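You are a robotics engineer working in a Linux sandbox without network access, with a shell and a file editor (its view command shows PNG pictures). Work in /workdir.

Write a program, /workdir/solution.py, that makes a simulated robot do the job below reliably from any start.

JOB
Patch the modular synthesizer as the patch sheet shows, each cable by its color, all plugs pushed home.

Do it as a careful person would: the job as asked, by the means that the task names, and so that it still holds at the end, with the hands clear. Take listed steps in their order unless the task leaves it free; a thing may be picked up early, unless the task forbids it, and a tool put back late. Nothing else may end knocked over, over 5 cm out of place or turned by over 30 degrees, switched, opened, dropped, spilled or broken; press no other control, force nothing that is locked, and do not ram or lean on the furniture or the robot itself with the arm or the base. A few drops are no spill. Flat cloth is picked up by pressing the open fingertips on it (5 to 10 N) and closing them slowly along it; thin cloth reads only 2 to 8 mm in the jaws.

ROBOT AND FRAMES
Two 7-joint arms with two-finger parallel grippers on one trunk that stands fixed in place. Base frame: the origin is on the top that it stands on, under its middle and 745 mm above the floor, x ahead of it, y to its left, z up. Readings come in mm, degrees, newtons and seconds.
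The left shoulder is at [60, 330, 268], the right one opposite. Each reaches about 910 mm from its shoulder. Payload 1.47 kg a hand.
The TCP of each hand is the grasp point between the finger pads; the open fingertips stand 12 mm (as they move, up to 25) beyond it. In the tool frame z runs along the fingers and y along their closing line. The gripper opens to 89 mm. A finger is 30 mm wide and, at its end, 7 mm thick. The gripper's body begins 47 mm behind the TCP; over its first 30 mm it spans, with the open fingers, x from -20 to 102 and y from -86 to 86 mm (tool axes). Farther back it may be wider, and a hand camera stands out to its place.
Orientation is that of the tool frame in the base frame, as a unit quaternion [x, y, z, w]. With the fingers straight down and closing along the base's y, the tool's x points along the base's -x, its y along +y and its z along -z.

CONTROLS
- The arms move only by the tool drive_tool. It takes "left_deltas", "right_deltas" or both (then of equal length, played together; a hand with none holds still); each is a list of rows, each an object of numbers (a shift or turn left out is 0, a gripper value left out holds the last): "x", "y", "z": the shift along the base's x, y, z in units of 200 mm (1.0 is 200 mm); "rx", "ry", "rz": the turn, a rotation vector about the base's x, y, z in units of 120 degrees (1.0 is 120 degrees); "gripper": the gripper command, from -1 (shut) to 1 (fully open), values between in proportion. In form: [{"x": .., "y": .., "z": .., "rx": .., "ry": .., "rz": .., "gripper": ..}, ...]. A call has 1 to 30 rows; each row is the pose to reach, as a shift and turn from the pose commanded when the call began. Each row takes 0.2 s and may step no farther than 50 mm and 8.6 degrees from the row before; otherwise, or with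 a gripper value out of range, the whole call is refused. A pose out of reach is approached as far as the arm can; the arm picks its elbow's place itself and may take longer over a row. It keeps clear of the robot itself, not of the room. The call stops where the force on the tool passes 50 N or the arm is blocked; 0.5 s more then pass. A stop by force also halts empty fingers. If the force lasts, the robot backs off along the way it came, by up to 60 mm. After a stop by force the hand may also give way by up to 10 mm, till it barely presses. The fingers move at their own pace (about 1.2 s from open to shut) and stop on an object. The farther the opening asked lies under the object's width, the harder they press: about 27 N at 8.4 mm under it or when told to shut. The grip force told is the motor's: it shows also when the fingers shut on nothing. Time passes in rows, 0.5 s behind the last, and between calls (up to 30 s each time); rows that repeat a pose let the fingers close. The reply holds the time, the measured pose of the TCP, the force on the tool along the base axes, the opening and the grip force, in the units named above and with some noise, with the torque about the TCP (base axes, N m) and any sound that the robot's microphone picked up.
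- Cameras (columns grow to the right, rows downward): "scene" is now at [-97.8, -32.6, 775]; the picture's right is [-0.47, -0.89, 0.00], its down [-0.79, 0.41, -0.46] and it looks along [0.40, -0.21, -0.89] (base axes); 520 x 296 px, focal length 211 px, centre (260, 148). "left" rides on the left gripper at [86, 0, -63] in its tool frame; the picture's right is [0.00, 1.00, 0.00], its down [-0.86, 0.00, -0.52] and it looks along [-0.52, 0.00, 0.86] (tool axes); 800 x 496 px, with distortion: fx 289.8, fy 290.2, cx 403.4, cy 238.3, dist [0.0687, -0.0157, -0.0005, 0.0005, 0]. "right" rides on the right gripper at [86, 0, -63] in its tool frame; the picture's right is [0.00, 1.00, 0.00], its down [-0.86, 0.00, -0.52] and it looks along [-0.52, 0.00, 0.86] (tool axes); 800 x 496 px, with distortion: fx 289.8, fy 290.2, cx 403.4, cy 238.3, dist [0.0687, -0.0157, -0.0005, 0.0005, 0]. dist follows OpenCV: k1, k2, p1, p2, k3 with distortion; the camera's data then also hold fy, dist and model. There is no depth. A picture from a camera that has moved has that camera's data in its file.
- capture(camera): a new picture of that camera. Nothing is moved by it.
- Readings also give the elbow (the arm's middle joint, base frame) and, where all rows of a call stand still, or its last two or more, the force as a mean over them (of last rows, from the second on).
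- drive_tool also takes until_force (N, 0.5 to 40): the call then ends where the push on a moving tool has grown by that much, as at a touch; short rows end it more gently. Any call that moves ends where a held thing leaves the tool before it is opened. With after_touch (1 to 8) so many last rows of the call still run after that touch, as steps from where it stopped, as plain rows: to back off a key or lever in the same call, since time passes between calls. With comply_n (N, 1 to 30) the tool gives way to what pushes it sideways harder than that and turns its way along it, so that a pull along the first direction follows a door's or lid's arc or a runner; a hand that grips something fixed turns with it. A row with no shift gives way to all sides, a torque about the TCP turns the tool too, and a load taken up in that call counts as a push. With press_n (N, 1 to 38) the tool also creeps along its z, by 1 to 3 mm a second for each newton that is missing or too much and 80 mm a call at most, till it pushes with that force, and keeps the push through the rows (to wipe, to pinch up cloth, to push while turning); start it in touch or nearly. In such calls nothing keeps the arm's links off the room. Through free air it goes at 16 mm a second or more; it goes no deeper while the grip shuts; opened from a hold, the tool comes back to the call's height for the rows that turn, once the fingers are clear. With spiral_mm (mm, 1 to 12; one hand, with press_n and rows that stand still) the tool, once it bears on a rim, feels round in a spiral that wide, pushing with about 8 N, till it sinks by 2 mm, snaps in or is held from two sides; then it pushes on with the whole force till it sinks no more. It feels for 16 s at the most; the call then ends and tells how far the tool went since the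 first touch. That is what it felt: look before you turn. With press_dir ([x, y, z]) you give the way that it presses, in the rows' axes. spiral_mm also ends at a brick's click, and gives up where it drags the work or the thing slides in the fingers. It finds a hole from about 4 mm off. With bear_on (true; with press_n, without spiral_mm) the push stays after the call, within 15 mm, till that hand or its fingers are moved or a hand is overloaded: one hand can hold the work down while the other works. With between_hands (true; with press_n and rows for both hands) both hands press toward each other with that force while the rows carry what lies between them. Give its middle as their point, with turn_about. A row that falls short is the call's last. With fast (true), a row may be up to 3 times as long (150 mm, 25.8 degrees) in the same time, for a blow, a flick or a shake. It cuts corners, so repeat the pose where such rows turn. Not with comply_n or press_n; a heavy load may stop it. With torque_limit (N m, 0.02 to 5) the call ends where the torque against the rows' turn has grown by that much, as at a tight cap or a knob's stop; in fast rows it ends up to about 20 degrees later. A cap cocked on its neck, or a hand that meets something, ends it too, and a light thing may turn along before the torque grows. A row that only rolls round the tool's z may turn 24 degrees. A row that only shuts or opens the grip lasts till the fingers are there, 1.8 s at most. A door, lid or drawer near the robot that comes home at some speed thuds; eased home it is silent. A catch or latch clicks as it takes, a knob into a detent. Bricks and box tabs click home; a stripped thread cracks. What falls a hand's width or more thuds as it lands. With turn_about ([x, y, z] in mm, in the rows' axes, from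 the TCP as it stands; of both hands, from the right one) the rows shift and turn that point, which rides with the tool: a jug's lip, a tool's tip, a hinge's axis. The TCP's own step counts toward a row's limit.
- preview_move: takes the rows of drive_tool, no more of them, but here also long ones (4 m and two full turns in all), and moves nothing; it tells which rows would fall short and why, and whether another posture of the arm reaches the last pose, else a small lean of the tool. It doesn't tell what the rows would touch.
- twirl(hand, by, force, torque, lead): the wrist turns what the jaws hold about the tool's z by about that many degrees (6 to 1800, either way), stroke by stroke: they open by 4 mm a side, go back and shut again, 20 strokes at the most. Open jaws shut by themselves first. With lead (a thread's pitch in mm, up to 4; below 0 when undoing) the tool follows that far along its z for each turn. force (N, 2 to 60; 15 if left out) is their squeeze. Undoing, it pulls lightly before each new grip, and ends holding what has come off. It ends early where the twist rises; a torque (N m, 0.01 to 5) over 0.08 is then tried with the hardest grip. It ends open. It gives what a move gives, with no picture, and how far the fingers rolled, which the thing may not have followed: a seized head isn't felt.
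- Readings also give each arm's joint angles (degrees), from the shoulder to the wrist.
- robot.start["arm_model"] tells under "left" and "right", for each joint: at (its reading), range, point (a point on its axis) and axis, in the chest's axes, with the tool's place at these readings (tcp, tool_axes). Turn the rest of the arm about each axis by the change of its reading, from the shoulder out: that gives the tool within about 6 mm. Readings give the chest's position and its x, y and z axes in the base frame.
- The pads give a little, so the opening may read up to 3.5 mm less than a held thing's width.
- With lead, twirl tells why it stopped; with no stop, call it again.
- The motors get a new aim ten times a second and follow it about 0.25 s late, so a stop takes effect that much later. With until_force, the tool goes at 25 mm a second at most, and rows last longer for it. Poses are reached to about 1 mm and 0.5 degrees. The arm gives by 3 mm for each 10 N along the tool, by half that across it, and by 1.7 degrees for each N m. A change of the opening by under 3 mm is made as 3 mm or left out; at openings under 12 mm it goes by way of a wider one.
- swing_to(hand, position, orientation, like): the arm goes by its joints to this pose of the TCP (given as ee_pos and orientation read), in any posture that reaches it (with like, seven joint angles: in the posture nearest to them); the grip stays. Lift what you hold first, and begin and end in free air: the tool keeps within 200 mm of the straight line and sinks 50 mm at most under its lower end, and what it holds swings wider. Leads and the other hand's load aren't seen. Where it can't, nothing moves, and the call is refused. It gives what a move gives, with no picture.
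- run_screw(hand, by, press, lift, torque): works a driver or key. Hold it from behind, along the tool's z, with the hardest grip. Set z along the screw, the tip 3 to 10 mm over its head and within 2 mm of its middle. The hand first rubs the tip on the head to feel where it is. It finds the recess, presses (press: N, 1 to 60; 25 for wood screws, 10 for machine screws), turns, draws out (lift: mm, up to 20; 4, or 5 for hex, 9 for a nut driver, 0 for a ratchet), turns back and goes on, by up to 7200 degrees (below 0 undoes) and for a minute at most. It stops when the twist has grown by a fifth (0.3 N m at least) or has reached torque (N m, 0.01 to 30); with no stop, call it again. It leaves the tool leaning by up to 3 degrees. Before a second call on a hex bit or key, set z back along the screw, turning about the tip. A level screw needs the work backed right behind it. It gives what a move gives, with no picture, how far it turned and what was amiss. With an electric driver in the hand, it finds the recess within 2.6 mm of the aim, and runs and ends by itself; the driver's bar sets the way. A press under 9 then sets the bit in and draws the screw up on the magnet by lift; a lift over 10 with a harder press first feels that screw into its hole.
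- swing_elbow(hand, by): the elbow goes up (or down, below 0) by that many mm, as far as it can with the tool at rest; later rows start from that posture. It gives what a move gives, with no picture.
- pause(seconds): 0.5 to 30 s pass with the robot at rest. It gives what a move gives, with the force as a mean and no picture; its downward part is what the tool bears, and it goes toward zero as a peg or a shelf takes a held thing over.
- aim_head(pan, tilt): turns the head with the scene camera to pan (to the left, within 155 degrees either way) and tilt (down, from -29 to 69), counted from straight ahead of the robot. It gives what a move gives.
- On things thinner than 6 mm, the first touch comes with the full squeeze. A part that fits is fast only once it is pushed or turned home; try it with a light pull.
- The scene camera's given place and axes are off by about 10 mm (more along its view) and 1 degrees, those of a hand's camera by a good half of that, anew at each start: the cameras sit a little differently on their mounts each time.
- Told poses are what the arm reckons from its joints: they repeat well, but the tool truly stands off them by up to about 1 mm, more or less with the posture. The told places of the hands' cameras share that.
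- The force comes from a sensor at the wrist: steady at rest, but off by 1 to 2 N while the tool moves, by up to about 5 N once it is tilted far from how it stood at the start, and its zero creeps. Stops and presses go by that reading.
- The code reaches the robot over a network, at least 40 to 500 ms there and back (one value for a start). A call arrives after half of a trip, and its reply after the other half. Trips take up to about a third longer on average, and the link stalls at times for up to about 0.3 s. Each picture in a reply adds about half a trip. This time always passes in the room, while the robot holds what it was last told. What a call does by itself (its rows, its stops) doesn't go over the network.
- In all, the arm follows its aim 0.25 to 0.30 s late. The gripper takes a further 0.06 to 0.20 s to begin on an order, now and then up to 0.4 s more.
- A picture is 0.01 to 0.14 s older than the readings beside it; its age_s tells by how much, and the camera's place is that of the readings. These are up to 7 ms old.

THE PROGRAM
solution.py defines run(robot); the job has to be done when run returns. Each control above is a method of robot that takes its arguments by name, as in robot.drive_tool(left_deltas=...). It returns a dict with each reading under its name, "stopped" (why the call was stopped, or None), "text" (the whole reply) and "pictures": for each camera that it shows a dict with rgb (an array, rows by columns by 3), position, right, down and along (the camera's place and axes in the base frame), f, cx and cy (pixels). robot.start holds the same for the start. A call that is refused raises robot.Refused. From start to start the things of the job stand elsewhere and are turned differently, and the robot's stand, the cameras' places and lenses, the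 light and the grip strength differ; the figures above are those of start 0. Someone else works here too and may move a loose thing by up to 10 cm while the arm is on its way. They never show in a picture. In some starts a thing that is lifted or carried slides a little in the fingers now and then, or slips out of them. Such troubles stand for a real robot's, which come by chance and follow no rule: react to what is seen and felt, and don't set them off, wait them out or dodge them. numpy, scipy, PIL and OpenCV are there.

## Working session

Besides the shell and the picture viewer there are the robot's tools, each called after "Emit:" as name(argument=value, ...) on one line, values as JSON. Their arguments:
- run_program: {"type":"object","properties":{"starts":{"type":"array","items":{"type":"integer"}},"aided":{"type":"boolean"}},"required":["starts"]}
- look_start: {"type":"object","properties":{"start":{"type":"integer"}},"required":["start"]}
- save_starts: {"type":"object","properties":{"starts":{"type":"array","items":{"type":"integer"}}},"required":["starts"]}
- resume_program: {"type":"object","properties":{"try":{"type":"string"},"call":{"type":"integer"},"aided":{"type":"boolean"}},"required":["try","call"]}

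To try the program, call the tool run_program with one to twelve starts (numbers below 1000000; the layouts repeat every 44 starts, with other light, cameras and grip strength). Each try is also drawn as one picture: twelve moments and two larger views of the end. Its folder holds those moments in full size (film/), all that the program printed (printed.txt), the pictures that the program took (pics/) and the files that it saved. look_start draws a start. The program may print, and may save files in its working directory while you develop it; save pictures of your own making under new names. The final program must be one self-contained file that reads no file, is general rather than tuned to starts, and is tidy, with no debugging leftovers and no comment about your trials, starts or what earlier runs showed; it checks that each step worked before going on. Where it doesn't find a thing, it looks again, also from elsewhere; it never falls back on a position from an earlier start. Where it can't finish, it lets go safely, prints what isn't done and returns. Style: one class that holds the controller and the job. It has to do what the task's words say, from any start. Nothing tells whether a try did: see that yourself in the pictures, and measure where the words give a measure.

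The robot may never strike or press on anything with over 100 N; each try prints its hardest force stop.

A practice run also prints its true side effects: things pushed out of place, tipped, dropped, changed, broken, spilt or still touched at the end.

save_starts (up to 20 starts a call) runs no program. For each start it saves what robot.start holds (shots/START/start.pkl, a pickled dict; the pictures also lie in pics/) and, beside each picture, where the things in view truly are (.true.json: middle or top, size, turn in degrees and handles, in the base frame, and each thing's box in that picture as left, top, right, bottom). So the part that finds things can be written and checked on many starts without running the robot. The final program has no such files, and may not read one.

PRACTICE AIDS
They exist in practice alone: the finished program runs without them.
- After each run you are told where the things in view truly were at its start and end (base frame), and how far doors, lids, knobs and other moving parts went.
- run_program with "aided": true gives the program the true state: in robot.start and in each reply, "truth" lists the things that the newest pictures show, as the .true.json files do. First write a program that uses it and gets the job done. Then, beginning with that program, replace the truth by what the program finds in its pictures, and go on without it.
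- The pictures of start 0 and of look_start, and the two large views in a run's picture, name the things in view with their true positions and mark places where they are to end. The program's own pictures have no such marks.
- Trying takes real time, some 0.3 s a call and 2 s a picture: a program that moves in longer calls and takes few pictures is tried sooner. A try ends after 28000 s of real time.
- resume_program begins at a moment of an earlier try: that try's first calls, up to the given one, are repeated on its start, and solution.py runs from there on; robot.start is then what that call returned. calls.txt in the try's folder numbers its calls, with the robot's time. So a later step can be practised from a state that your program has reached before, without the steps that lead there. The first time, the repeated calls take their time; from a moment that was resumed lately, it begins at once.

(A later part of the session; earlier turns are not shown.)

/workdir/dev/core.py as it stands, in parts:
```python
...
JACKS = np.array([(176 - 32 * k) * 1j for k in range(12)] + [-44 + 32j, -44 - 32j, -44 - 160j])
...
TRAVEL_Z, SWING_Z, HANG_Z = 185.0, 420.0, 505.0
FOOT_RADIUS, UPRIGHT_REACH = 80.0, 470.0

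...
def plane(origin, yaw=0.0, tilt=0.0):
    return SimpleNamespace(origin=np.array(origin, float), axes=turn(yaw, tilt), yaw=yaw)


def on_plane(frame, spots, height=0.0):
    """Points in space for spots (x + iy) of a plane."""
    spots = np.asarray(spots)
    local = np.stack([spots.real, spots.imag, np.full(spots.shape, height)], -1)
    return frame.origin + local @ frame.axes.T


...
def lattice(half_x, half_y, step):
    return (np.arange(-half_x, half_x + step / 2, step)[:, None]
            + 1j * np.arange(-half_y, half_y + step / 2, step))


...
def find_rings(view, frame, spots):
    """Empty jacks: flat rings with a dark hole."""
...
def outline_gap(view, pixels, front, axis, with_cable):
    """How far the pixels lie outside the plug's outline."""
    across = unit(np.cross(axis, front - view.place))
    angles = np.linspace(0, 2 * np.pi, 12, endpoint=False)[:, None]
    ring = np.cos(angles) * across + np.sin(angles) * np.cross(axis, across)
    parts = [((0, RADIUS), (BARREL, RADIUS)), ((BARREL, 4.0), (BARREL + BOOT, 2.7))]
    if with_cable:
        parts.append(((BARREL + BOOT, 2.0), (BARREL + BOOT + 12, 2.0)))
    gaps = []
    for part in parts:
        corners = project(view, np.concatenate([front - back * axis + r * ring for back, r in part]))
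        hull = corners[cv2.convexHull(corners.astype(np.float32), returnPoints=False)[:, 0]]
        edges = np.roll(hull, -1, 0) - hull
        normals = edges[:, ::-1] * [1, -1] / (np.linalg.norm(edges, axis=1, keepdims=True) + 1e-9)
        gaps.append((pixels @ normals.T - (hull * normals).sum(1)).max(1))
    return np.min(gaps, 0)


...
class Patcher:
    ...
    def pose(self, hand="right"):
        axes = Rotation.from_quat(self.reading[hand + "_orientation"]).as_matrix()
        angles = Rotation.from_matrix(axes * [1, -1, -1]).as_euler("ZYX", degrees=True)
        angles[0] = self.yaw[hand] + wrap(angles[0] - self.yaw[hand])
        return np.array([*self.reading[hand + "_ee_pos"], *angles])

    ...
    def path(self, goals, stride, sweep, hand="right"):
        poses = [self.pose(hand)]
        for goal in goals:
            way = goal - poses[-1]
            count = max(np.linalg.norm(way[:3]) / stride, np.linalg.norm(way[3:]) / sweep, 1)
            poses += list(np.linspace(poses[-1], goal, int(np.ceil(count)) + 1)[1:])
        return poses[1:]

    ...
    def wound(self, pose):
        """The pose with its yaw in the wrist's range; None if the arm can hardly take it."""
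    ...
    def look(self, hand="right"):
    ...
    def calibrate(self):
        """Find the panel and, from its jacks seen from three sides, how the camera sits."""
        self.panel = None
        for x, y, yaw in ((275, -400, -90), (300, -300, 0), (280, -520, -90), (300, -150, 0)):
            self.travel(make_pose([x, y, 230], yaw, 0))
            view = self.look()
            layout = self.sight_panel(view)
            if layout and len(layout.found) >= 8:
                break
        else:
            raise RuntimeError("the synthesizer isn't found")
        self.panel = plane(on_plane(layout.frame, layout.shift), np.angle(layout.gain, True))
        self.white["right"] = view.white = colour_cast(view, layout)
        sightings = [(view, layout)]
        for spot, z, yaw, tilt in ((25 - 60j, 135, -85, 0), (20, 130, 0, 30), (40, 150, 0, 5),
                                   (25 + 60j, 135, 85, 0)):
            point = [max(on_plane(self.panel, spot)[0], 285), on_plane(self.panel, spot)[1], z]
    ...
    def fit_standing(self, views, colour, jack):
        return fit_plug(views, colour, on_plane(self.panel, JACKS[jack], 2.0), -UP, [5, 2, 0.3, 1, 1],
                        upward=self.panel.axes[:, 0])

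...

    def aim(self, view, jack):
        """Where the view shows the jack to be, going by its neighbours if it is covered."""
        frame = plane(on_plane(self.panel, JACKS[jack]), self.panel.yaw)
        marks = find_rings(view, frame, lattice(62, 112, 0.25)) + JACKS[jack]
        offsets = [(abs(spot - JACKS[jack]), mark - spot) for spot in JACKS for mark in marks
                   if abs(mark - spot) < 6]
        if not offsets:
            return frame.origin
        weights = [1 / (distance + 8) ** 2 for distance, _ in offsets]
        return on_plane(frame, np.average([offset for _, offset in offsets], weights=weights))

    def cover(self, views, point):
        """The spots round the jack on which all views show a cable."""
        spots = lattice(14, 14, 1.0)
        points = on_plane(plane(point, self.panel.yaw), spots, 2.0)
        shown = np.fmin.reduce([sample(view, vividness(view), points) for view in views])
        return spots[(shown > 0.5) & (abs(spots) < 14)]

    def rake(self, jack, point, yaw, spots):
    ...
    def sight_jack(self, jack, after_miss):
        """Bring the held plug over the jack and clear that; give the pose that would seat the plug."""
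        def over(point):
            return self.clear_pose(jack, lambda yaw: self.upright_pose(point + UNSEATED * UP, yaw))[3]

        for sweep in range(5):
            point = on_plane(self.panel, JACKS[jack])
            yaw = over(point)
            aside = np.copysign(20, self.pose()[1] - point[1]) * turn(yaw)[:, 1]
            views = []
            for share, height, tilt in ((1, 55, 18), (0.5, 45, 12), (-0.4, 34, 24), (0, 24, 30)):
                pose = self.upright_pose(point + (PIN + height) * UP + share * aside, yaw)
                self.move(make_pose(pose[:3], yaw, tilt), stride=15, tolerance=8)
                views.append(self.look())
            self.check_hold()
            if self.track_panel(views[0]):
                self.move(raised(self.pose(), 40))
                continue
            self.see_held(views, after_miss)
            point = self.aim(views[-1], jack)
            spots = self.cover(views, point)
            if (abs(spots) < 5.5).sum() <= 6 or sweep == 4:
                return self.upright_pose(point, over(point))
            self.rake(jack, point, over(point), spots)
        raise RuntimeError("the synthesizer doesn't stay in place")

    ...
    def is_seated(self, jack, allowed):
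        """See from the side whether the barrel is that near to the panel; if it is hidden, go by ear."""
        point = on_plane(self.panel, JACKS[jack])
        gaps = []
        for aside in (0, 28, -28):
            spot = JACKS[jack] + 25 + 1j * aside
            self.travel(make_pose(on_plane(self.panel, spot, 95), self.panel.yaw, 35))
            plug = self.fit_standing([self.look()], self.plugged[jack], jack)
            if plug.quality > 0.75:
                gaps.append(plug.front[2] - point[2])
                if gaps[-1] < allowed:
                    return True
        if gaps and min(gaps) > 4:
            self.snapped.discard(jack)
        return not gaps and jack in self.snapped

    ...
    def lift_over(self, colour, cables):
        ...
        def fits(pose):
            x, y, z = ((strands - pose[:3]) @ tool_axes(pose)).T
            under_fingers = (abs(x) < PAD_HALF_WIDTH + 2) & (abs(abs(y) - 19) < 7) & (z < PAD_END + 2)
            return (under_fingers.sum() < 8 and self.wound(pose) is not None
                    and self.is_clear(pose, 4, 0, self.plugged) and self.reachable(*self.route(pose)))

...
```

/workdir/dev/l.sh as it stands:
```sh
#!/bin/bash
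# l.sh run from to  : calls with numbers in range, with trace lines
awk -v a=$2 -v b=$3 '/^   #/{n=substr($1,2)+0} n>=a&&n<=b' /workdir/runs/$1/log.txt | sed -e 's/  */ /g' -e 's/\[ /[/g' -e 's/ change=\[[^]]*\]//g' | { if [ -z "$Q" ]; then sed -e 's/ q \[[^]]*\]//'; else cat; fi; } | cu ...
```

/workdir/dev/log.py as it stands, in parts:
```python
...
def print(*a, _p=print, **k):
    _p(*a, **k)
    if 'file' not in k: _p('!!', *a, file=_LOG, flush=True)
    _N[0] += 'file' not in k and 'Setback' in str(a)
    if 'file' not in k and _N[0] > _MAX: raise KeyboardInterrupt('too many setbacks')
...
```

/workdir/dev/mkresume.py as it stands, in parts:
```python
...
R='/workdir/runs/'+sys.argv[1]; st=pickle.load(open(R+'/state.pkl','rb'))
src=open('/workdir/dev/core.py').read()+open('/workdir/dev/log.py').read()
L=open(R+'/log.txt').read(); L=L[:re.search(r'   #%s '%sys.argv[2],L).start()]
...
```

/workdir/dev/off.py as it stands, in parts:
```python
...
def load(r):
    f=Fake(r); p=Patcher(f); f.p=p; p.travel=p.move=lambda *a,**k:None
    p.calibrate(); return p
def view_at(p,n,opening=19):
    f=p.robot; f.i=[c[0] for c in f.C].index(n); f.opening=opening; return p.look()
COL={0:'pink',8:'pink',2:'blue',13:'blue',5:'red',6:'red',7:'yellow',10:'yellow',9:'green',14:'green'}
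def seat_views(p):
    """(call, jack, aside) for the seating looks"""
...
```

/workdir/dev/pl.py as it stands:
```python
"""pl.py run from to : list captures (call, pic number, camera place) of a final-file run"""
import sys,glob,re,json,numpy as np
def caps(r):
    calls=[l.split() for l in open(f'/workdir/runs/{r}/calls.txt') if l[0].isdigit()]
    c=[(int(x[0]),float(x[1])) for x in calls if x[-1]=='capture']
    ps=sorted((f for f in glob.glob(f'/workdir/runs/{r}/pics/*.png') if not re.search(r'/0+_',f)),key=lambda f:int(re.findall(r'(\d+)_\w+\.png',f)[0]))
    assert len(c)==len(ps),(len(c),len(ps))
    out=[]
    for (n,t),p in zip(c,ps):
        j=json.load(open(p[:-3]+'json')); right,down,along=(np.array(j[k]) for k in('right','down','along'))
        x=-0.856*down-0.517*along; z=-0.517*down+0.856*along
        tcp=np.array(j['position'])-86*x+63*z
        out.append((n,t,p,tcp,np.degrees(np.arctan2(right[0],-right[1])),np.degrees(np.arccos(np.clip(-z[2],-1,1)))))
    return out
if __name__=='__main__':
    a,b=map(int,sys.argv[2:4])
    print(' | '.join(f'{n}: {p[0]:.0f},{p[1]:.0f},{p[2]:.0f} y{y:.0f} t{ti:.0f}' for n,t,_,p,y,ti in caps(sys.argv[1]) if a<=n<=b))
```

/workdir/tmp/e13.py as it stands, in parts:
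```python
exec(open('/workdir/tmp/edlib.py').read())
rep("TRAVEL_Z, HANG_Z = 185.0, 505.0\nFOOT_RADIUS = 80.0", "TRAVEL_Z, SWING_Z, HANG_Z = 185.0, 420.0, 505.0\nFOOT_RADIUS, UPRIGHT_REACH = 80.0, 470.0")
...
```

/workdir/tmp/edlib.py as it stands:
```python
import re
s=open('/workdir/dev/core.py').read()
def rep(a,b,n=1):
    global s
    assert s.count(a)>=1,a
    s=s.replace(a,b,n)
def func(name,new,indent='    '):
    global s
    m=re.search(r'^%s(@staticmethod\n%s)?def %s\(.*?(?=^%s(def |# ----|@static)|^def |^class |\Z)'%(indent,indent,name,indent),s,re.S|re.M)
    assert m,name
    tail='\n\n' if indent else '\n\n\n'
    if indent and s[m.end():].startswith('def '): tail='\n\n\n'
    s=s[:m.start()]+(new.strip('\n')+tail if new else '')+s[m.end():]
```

```bash
cd /workdir; cp dev/core_v13.py solution.py; Q=1 W=400 dev/l.sh 035_start40 6 100 | sed -e 's/F \[[^]]*\]//' -e 's/ o [0-9.]*//' | cut -c1-330
```

```text
 #6 t16 r1 [300.2 -300.6 230.8] [-0.1 0.3 0.1]  q [-8, -49, 12, 155, 10, 74, -3] 
> goal [152.6 -340.4 110. -20. 30. 0. ]
 #7 t20 r16 [240. -389.4 218.9] [-90.3 0.2 0.2]  q [-40, -66, 16, 162, 15, 83, 55] 
 #8 preview row 6 (row 6: the arm would meet the robot's body; short by 74.0 mm and 0.0 degrees; no clear posture
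 preview False
 #9 t24 r17 [177.9 -350.4 158.2] [-19.6 29.8 0.1]  q [-19, -42, 4, 163, 4, 89, 2] 
 #10 t26 r10 [160.9 -343.1 125.6] [-20.1 29.7 0.2]  q [-18, -44, 4, 170, 5, 84, 2] {'until_force': 5} 
 FAIL r=102 he arm would meet the robot's body; short by 7.0 mm and 0.0 degrees) | right joints allow a turn about the tool's z of: [0.0, -30.0] | chest position: [-0.1, -0.1, 267.8] | chest axes: [[1.0, 0.0, 0.0], [0.0, 1.0, 0.0], [0.0, 0.0, 1.0]] | head pan, tilt: [-26.7, 61.3]
 up True
 #12 t28 r2 [161.1 -343. 184.9] [-20.2 29.7 -0.4]  q [-18, -50, 4, 162, 4, 97, 3] 
> goal [151. -358. 130. 0. 30. 0.]
 #13 t32 r17 [239.7 -390.2 219.6] [-89.8 0.3 0. ]  q [-40, -65, 16, 162, 14, 83, 55] 
 #14 preview row 6 (row 6: the arm would meet the robot's body; short by 54.0 mm and 0.0 degrees; no clear posture
 preview False
 #15 t36 r19 [179.1 -358.5 177.7] [0.2 30.1 0.2]  q [-13, -43, 6, 160, -1, 92, -10] 
 #16 t39 r10 [159.1 -358. 144.5] [0. 29.9 0.1]  q [-13, -46, 6, 168, -1, 88, -10] {'until_force': 5} 
 FAIL r=103 
 up True
 #18 t42 r2 [158. -357.8 184.5] [-0.3 29.7 -0.1]  q [73, -100, -55, 156, -32, 128, 68] 
> goal [160. -330. 100. 0. 30. 0.]
 #19 t46 r19 [241.3 -389.8 220. ] [-90. 0.1 -0.6]  q [49, -88, -39, 158, -40, 106, 125] 
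 #20 preview row 6 (row 6: the arm would meet the robot's body; short by 9.0 mm and 0.0 degrees; no clear posture 
 preview False
 #21 t51 r20 [186.4 -329.9 147.8] [0.1 30.1 0.4]  q [77, -95, -65, 157, -40, 119, 66] 
 #22 t54 r10 [164.3 -330.3 106.9] [0.1 29.9 0.4]  q [69, -98, -72, 164, -48, 118, 64] {'until_force': 5} 
 up True
 #24 t55 r2 [164.1 -330.6 184.7] [-0. 29.9 -0.1]  q [76, -94, -56, 157, -30, 121, 68] 
> goal [165. -300. 130. 20. 30. 0.]
 #25 t60 r19 [240.2 -389.6 220.2] [-90.1 0.1 -0.2]  q [50, -89, -38, 158, -40, 106, 126] 
 preview True
 #27 t65 r22 [190.4 -290.2 177.4] [20.2 30.1 0.1]  q [95, -85, -59, 153, -34, 116, 60] 
 #28 t68 r10 [165.6 -300.5 129.7] [20.2 30.1 0.1]  q [87, -90, -66, 162, -41, 115, 58] {'until_force': 5} 
 up True
 #30 t69 r2 [165.1 -300.4 185.7] [20.2 29.8 0.1]  q [91, -88, -55, 156, -30, 118, 60] 
> goal [175. -330. 110. -40. 30. 0.]
 #31 t74 r22 [239.9 -389.8 219.5] [-90.2 0. 0. ]  q [50, -90, -38, 158, -40, 107, 126] 
 preview True
 #33 t78 r14 [196.2 -347.9 157.7] [-39.9 30.4 -0.1]  q [54, -95, -65, 157, -37, 111, 82] 
 #34 t81 r10 [175.4 -330.4 110.4] [-39.7 29.8 0.2]  q [46, -98, -73, 166, -46, 109, 80] {'until_force': 5} 
 up True
 #36 t82 r2 [175. -329.9 184.3] [-39.8 29.5 0.1]  q [53, -96, -57, 160, -29, 112, 86] 
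> goal [175. -350. 140. 40. 30. 0.]
 #37 t86 r14 [240.1 -389.9 219.8] [-90.3 0.3 -0.2]  q [44, -85, -37, 158, -38, 102, 121] 
 preview True
 #39 t91 r22 [230.8 -341.7 209.2] [40.3 14.8 0. ]  q [84, -89, -45, 153, -41, 122, 28] 
 #40 t92 r3 [195.9 -331.7 187.6] [39.8 30.2 -0.3]  q [89, -79, -53, 154, -35, 121, 34] 
 #41 t95 r10 [175. -349.5 140. ] [40. 29.6 0.2]  q [81, -86, -58, 163, -43, 120, 32] {'until_force': 5} 
 up True
 #43 t96 r2 [174.8 -349.8 185.2] [39.9 29.5 0.1]  q [83, -84, -49, 158, -34, 124, 32] 
> goal [178. -330. 150. 0. 30. 0.]
 #44 t101 r22 [264.9 -377.5 229.7] [-83.1 0.2 -0.3]  q [48, -78, -38, 155, -37, 98, 116] 
 #45 t103 r3 [240.3 -389.3 220.3] [-89.7 0.2 0.2]  q [41, -84, -36, 159, -37, 100, 118] 
 preview True
 #47 t107 r19 [205.4 -330.7 198. ] [0.1 29.9 -0.1]  q [77, -81, -57, 150, -31, 115, 59] 
 #48 t110 r10 [178.1 -329.3 149.3] [-0.2 29.9 -0.2]  q [70, -86, -62, 160, -37, 113, 58] {'until_force': 5} 
 up True
 #50 t111 r1 [177.8 -329.4 185.4] [0.1 29.8 0.3]  q [72, -85, -55, 156, -30, 115, 60] 
```

```bash
cd /workdir; sed -n 596,630p runs/034_start42/calls.txt | awk '{printf "%s %.1f | ", $1,$2-t; t=$2} NR%18==0{print ""}'; echo; for r in 031_start56 031_start60; do grep -n "foot" runs/$r/log.txt | head -3; grep "until_force': 5}" runs/$r/log.txt | sed -e 's/  */ /g' | cut -c1-150; done; grep -h "until_force': 5}" runs/02[6-9]*/log.txt runs/030*/log.txt | sed -e 's/  */ /g' | cut -c1-150; grep -B4 "out of reach" runs/02[3-9]*/log.txt runs/031*/log.txt | sed -e 's/  */ /g' | cut -c1-170
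```

```text
596 1174.0 | 597 2.2 | 598 2.7 | 599 17.5 | 600 1.0 | 601 1.0 | 602 1.0 | 603 1.1 | 604 2.3 | 605 2.0 | 606 1.1 | 607 1.2 | 608 1.4 | 609 2.3 | 610 2.6 | 611 1.8 | 612 1.6 | 613 1.1 | 
614 1.0 | 615 1.1 | 616 1.0 | 617 1.0 | 618 1.0 | 619 1.0 | 620 1.0 | 621 1.1 | 622 1.0 | 623 1.0 | 624 1.1 | 625 1.0 | 626 2.3 | 627 1.6 | 628 2.3 | 629 0.4 | 630 1.7 | 
875:> free_foot ()
887:  foot {'pink': (0, 156), 'blue': (226, 77), 'red': (0, 172), 'yellow': (0, 160), 'green': (0, 192)}
908:  foot {'pink': (0, 156), 'blue': (0, 97), 'red': (0, 172), 'yellow': (0, 160), 'green': (0, 192)}
 #654 t1124 r10 [ 171.4 -257. 87.1] [19.8 29.9 0.2] F [0.6 1.1 0.7] o 30.3 q [33, -28, -7, 168, 1, 70, 8] {'until_force': 5} 
920:> free_foot ()
932:  foot {'pink': (0, 150), 'blue': (98, 83), 'red': (0, 166), 'yellow': (0, 170), 'green': (0, 204)}
954:  foot {'pink': (0, 150), 'blue': (0, 119), 'red': (0, 168), 'yellow': (0, 170), 'green': (0, 204)}
 #689 t1128 r10 [ 149.8 -265.4 85.5] [60.1 30. -0. ] F [0. 1. 0.1] o 30.8 q [61, -36, -15, 172, -14, 73, -2] {'until_force': 5} 
 #15 t1323 r10 [ 165.3 -366.2 98.6] [-19.9 29.8 0.1] F [ 0.2 0.5 -0.4] o 29.7 q [4, -39, -27, 170, -13, 77, 14] {'until_force': 5} 
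 #17 t1329 r22 [ 201.4 -367.2 164.6] [-19.8 30.6 -0.1] F [ 1. 1.4 -5.5] o 2.3 q [7, -37, -23, 158, -8, 88, 14] {'until_force': 5} STOP 16 the force on
 #15 t1323 r10 [ 162.1 -365. 98.6] [-19.7 29.8 0. ] F [ 0.2 0.4 -0.3] o 29.7 q [4, -41, -26, 171, -14, 78, 14] {'until_force': 5} 
 #32 t1353 r10 [ 169.5 -365.4 103.6] [ 0.1 30.1 0. ] F [0.2 0.6 0.3] o 30.0 q [13, -39, -25, 169, -17, 79, 6] {'until_force': 5} 
 #16 t1175 r10 [ 148.1 -263.7 78.2] [59.8 29.7 -0.2] F [ 0.2 0.7 -1.1] o 29.6 q [21, -38, 33, 173, 12, 71, -24] {'until_force': 5} 
runs/025_start53/log.txt- #248 t506 r1 [ 258.5 -293.5 106.3] [-2.9 28.3 -0.1] F [-0.6 1.8 30.8] o 6.1 q [-36, -23, 42, 155, 17, 72, -6] 
runs/025_start53/log.txt- #249 t508 r1 [ 258.5 -293.6 106.4] [-2.8 28.1 0.1] F [ 0.6 3.6 11.1] o 6.1 q [-37, -23, 44, 155, 18, 73, -7] 
runs/025_start53/log.txt- #250 t510 r1 [ 258.5 -293.6 106.5] [-2.8 28.1 0.1] F [-0.4 0.3 -0.2] o 18.7 q [-37, -23, 44, 155, 18, 73, -7] 
runs/025_start53/log.txt- #251 t512 r4 [ 264.8 -294.6 147.5] [-2.8 27.5 0.3] F [ 1.9 1.6 -24. ] o 18.7 q [-36, -28, 40, 151, 17, 81, -9] 
runs/025_start53/log.txt:!! Setback: the right hand didn't get there (out of reach).
--
runs/029_start46/log.txt- foot {'pink': (0, 140), 'blue': (0, 120), 'red': (0, 166), 'yellow': (130, 81), 'green': (0, 167)}
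runs/029_start46/log.txt- #13 t1316 r1 [ 240.1 -390.1 199.6] [-90.2 -0. -0.2] F [ 0.4 0.3 -0.2] o 29.7 q [-17, -63, -1, 166, -1, 77, 73] 
runs/029_start46/log.txt- #14 t1320 r18 [ 183.9 -373.9 139.4] [-20.3 30.4 0.1] F [ 0.1 0.9 -0.7] o 29.7 q [4, -39, -25, 163, -10, 84, 13] 
runs/029_start46/log.txt- #15 t1323 r10 [ 162.1 -365. 98.6] [-19.7 29.8 0. ] F [ 0.2 0.4 -0.3] o 29.7 q [4, -41, -26, 171, -14, 78, 14] {'until_force': 5} 
runs/029_start46/log.txt:!! Setback: the right hand didn't get there (out of reach).
```

```bash
cd /workdir; cat > tmp/e14.py <<'E'
exec(open('/workdir/tmp/edlib.py').read())
a=s.index("    def aim(self, view, jack):"); b=s.index("    def cover(self, views, point):")
s=s[:a]+'''    def aim(self, view, jack):
        """Where the view shows the jack to be, going by its empty neighbours too.

        Work on the plugs may make the synthesizer slide a little, which is followed here.
        """
        frame = plane(on_plane(self.panel, JACKS[jack]), self.panel.yaw)
        marks = find_rings(view, frame, lattice(62, 112, 0.25)) + JACKS[jack]
        offsets = [(abs(spot - JACKS[jack]), mark - spot) for k, spot in enumerate(JACKS) for mark in marks
                   if abs(mark - spot) < 6 and k not in self.plugged]
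        if not offsets:
            return frame.origin
        weights = [1 / (distance + 8) ** 2 for distance, _ in offsets]
        offset = np.average([offset for _, offset in offsets], weights=weights)
        if abs(offset) > 1.3:
            self.panel = plane(on_plane(self.panel, offset), self.panel.yaw)
        return on_plane(frame, offset)

'''+s[b:]
rep('''        point = on_plane(self.panel, JACKS[jack])
        gaps = []
''','''        gaps = []
''')
rep('''            plug = self.fit_standing([self.look()], self.plugged[jack], jack)
''','''            view = self.look()
            point = self.aim(view, jack)
            plug = self.fit_standing([view], self.plugged[jack], jack)
''')
rep("FOOT_RADIUS, UPRIGHT_REACH = 80.0, 470.0","FOOT_RADIUS, NEAREST_REACH, UPRIGHT_REACH = 80.0, 115.0, 470.0")
rep('''            return (under_fingers.sum() < 8 and self.wound(pose) is not None
''','''            return (np.linalg.norm((pose[:3] - self.shoulder)[:2]) > NEAREST_REACH
                    and under_fingers.sum() < 8 and self.wound(pose) is not None
''')
open('/workdir/dev/core.py','w').write(s)
E
python3 tmp/e14.py
cat > tmp/seq.py <<'E'
import sys; sys.path.insert(0,'/workdir/dev')
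from off import *
from multiprocessing import Pool
def job(r):
    p=load(r); out=[]
    for n,j,a in seat_views(p):
        if a and not (r.endswith('42') and 620<n<760): continue
        p.plugged=dict(COL) if n>600 else {j:COL[j]}
        v=view_at(p,n); pt=p.aim(v,j); pl=p.fit_standing([v],COL[j],j)
        out.append('%d j%d%s %s%.1f'%(n,j,'%+d'%a if a else '','?' if pl.quality<=.75 else '',pl.front[2]-pt[2]))
    return r+': '+' | '.join(out)
for l in Pool(2).imap(job,['034_start41','034_start42','033_start35','033_start36']): print(l)
E
python3 tmp/seq.py; cat dev/mkresume.py | head -40; sed -n 647p runs/034_start41/calls.txt
```

```text
034_start41: 117 j2 0.1 | 137 j13 0.6 | 238 j5 0.6 | 255 j6 0.7 | 373 j7 0.1 | 396 j10 0.9 | 514 j8 0.6 | 534 j0 0.8 | 643 j9 2.8 | 671 j14 ?-0.5 | 697 j9 2.9 | 701 j10 0.1 | 744 j9 ?1.9 | 768 j9 ?1.8 | 772 j10 -0.1 | 815 j9 ?1.7 | 819 j10 -0.1 | 888 j9 ?1.8 | 913 j9 1.8 | 917 j10 -0.4 | 921 j14 ?-1.1 | 927 j10 -0.5 | 933 j8 -0.8 | 939 j7 1.2 | 945 j13 1.3 | 951 j6 0.9 | 957 j5 0.5 | 961 j2 -0.7 | 963 j0 -0.6 | 1012 j13 ?1.5 | 1039 j6 1.4 | 1043 j7 1.7 | 1064 j6 1.4 | 1082 j7 2.3 | 1086 j8 -0.8 | 1110 j7 2.2 | 1130 j8 1.5 | 1159 j8 1.6 | 1182 j14 ?0.9 | 1302 j9 0.0 | 1330 j9 ?-0.1 | 1334 j14 ?1.2 | 1340 j10 -0.6 | 1346 j9 -0.2 | 1352 j8 -0.4 | 1356 j9 -0.2 | 1358 j7 1.9 | 1362 j8 1.1 | 1364 j13 ?1.0 | 1370 j6 0.9 | 1374 j7 1.5 | 1376 j5 -2.0 | 1378 j2 -0.0 | 1380 j0 -0.0 | 1419 j7 1.4 | 1423 j8 1.4 | 1447 j7 2.0 | 1470 j8 1.4 | 1494 j8 1.6 | 1520 j9 ?-0.2 | 1524 j10 -0.0 | 1549 j9 ?-0.1 | 1555 j14 ?-0.9 | 1561 j10 -0.0 | 1563 j9 ?-0.2 | 1567 j8 -0.4 | 1569 j7 1.7 | 1571 j13 ?1.2 | 1577 j6 0.8 | 1579 j5 -2.1 | 1581 j2 -0.4 | 1583 j0 0.2
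034_start42: 119 j2 0.6 | 139 j13 0.8 | 244 j5 -0.8 | 264 j6 1.0 | 379 j7 0.8 | 399 j10 1.2 | 497 j8 1.1 | 514 j0 0.5 | 629 j14 ?-1.6 | 631 j14+28 ?2.8 | 633 j14-28 3.1 | 653 j14 ?-1.0 | 655 j14+28 ?2.7 | 657 j14-28 2.9 | 700 j14 2.1 | 702 j14+28 ?2.6 | 704 j14-28 ?3.9 | 728 j14 ?2.5 | 730 j14+28 ?2.3 | 732 j14-28 ?2.5 | 754 j9 ?-1.7 | 756 j9+28 -1.4 | 758 j14 ?2.7 | 764 j10 0.1 | 766 j9 ?-2.1 | 770 j8 2.0 | 776 j7 1.0 | 782 j13 1.1 | 788 j6 1.1 | 794 j5 -2.5 | 796 j2 0.1 | 798 j0 -0.6 | 851 j13 ?1.3 | 876 j6 1.3 | 904 j6 1.0 | 925 j7 1.3 | 952 j7 1.3 | 974 j8 0.4 | 1002 j8 0.3 | 1004 j14 ?0.7 | 1010 j10 -0.4 | 1016 j9 -2.7 | 1020 j8 0.5 | 1026 j7 0.7 | 1030 j13 ?0.9 | 1036 j6 0.5 | 1042 j5 0.2 | 1044 j2 -0.4 | 1046 j0 -0.4 | 1084 j6 0.3 | 1111 j6 1.0 | 1133 j8 0.4 | 1161 j8 0.2 | 1163 j14 ?0.4 | 1169 j10 -0.3 | 1173 j9 -2.8 | 1175 j8 0.6 | 1181 j7 0.6 | 1183 j13 ?0.7 | 1189 j6 0.7 | 1191 j5 0.4 | 1193 j2 -0.6 | 1195 j0 -0.6
033_start35: 117 j13 0.4 | 135 j2 0.3 | 252 j6 -0.2 | 274 j5 ?2.2 | 302 j5 2.6 | 347 j5 1.0 | 451 j7 ?0.6 | 473 j10 0.5 | 574 j8 0.2 | 591 j0 0.3 | 693 j9 0.4 | 713 j14 ?-0.1 | 719 j14 ?-0.1 | 725 j10 -5.7 | 727 j9 0.3 | 729 j8 -0.2 | 731 j7 0.3 | 733 j13 0.2 | 735 j6 0.1 | 737 j5 0.4 | 739 j2 0.2 | 743 j0 0.2
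033_start36: 117 j13 0.0 | 134 j2 -0.0 | 238 j6 0.1 | 257 j5 -0.0 | 359 j7 0.7 | 383 j10 0.5 | 484 j8 0.5 | 503 j0 0.3 | 609 j9 0.8 | 629 j14 0.3 | 631 j14 0.5 | 633 j10 1.4 | 635 j9 0.4 | 637 j8 0.5 | 639 j7 0.9 | 641 j13 0.2 | 643 j6 -0.1 | 645 j5 0.2 | 647 j2 -0.0 | 649 j0 0.3
# python3 dev/mkresume.py run call body_file -> solution.py that resumes with the state of that call
import sys,re,pickle,numpy as np
from types import SimpleNamespace
R='/workdir/runs/'+sys.argv[1]; st=pickle.load(open(R+'/state.pkl','rb'))
src=open('/workdir/dev/core.py').read()+open('/workdir/dev/log.py').read()
L=open(R+'/log.txt').read(); L=L[:re.search(r'   #%s '%sys.argv[2],L).start()]
held=re.findall(r'  held \{colour=(\w+) front=\[(.*?)\] axis=\[(.*?)\]',L)[-1]
v=lambda s:[float(x) for x in s.replace(',',' ').split()]
src+=f'''
def run(robot):
    p = Patcher.__new__(Patcher); r = _Robot(robot)
    r.start = dict(robot.start, **{{"chest position": [0, 0, 267.9], "arm_model": {{"right": {{"point": [{pickle.load(open('/workdir/shots/0/start.pkl','rb'))['arm_model']['right']['point'][0]}]}}}}}})
    p.__init__(r)
    p.mount["right"] = np.array({st['mount']['right'].tolist()}); p.white["right"] = np.array({st['white']['right'].tolist()})
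    p.panel = plane({st['panel'].origin.tolist()}, {float(st['panel'].yaw)}); p.sheet = plane({st['sheet'].origin.tolist()}, {float(st['sheet'].yaw)})
    p.patch = {st['patch']}; p.yaw["right"] = 0.0
    p.held = SimpleNamespace(colour="{held[0]}", front=np.array({v(held[1])}), axis=unit(np.array({v(held[2])})))
    p.drive([{{}}])
    try: body(p)
    except Exception:
        _log(_tb.format_exc())
'''+open(sys.argv[3]).read()
open('/workdir/solution.py','w').write(src)
647 1074.4 s capture
```

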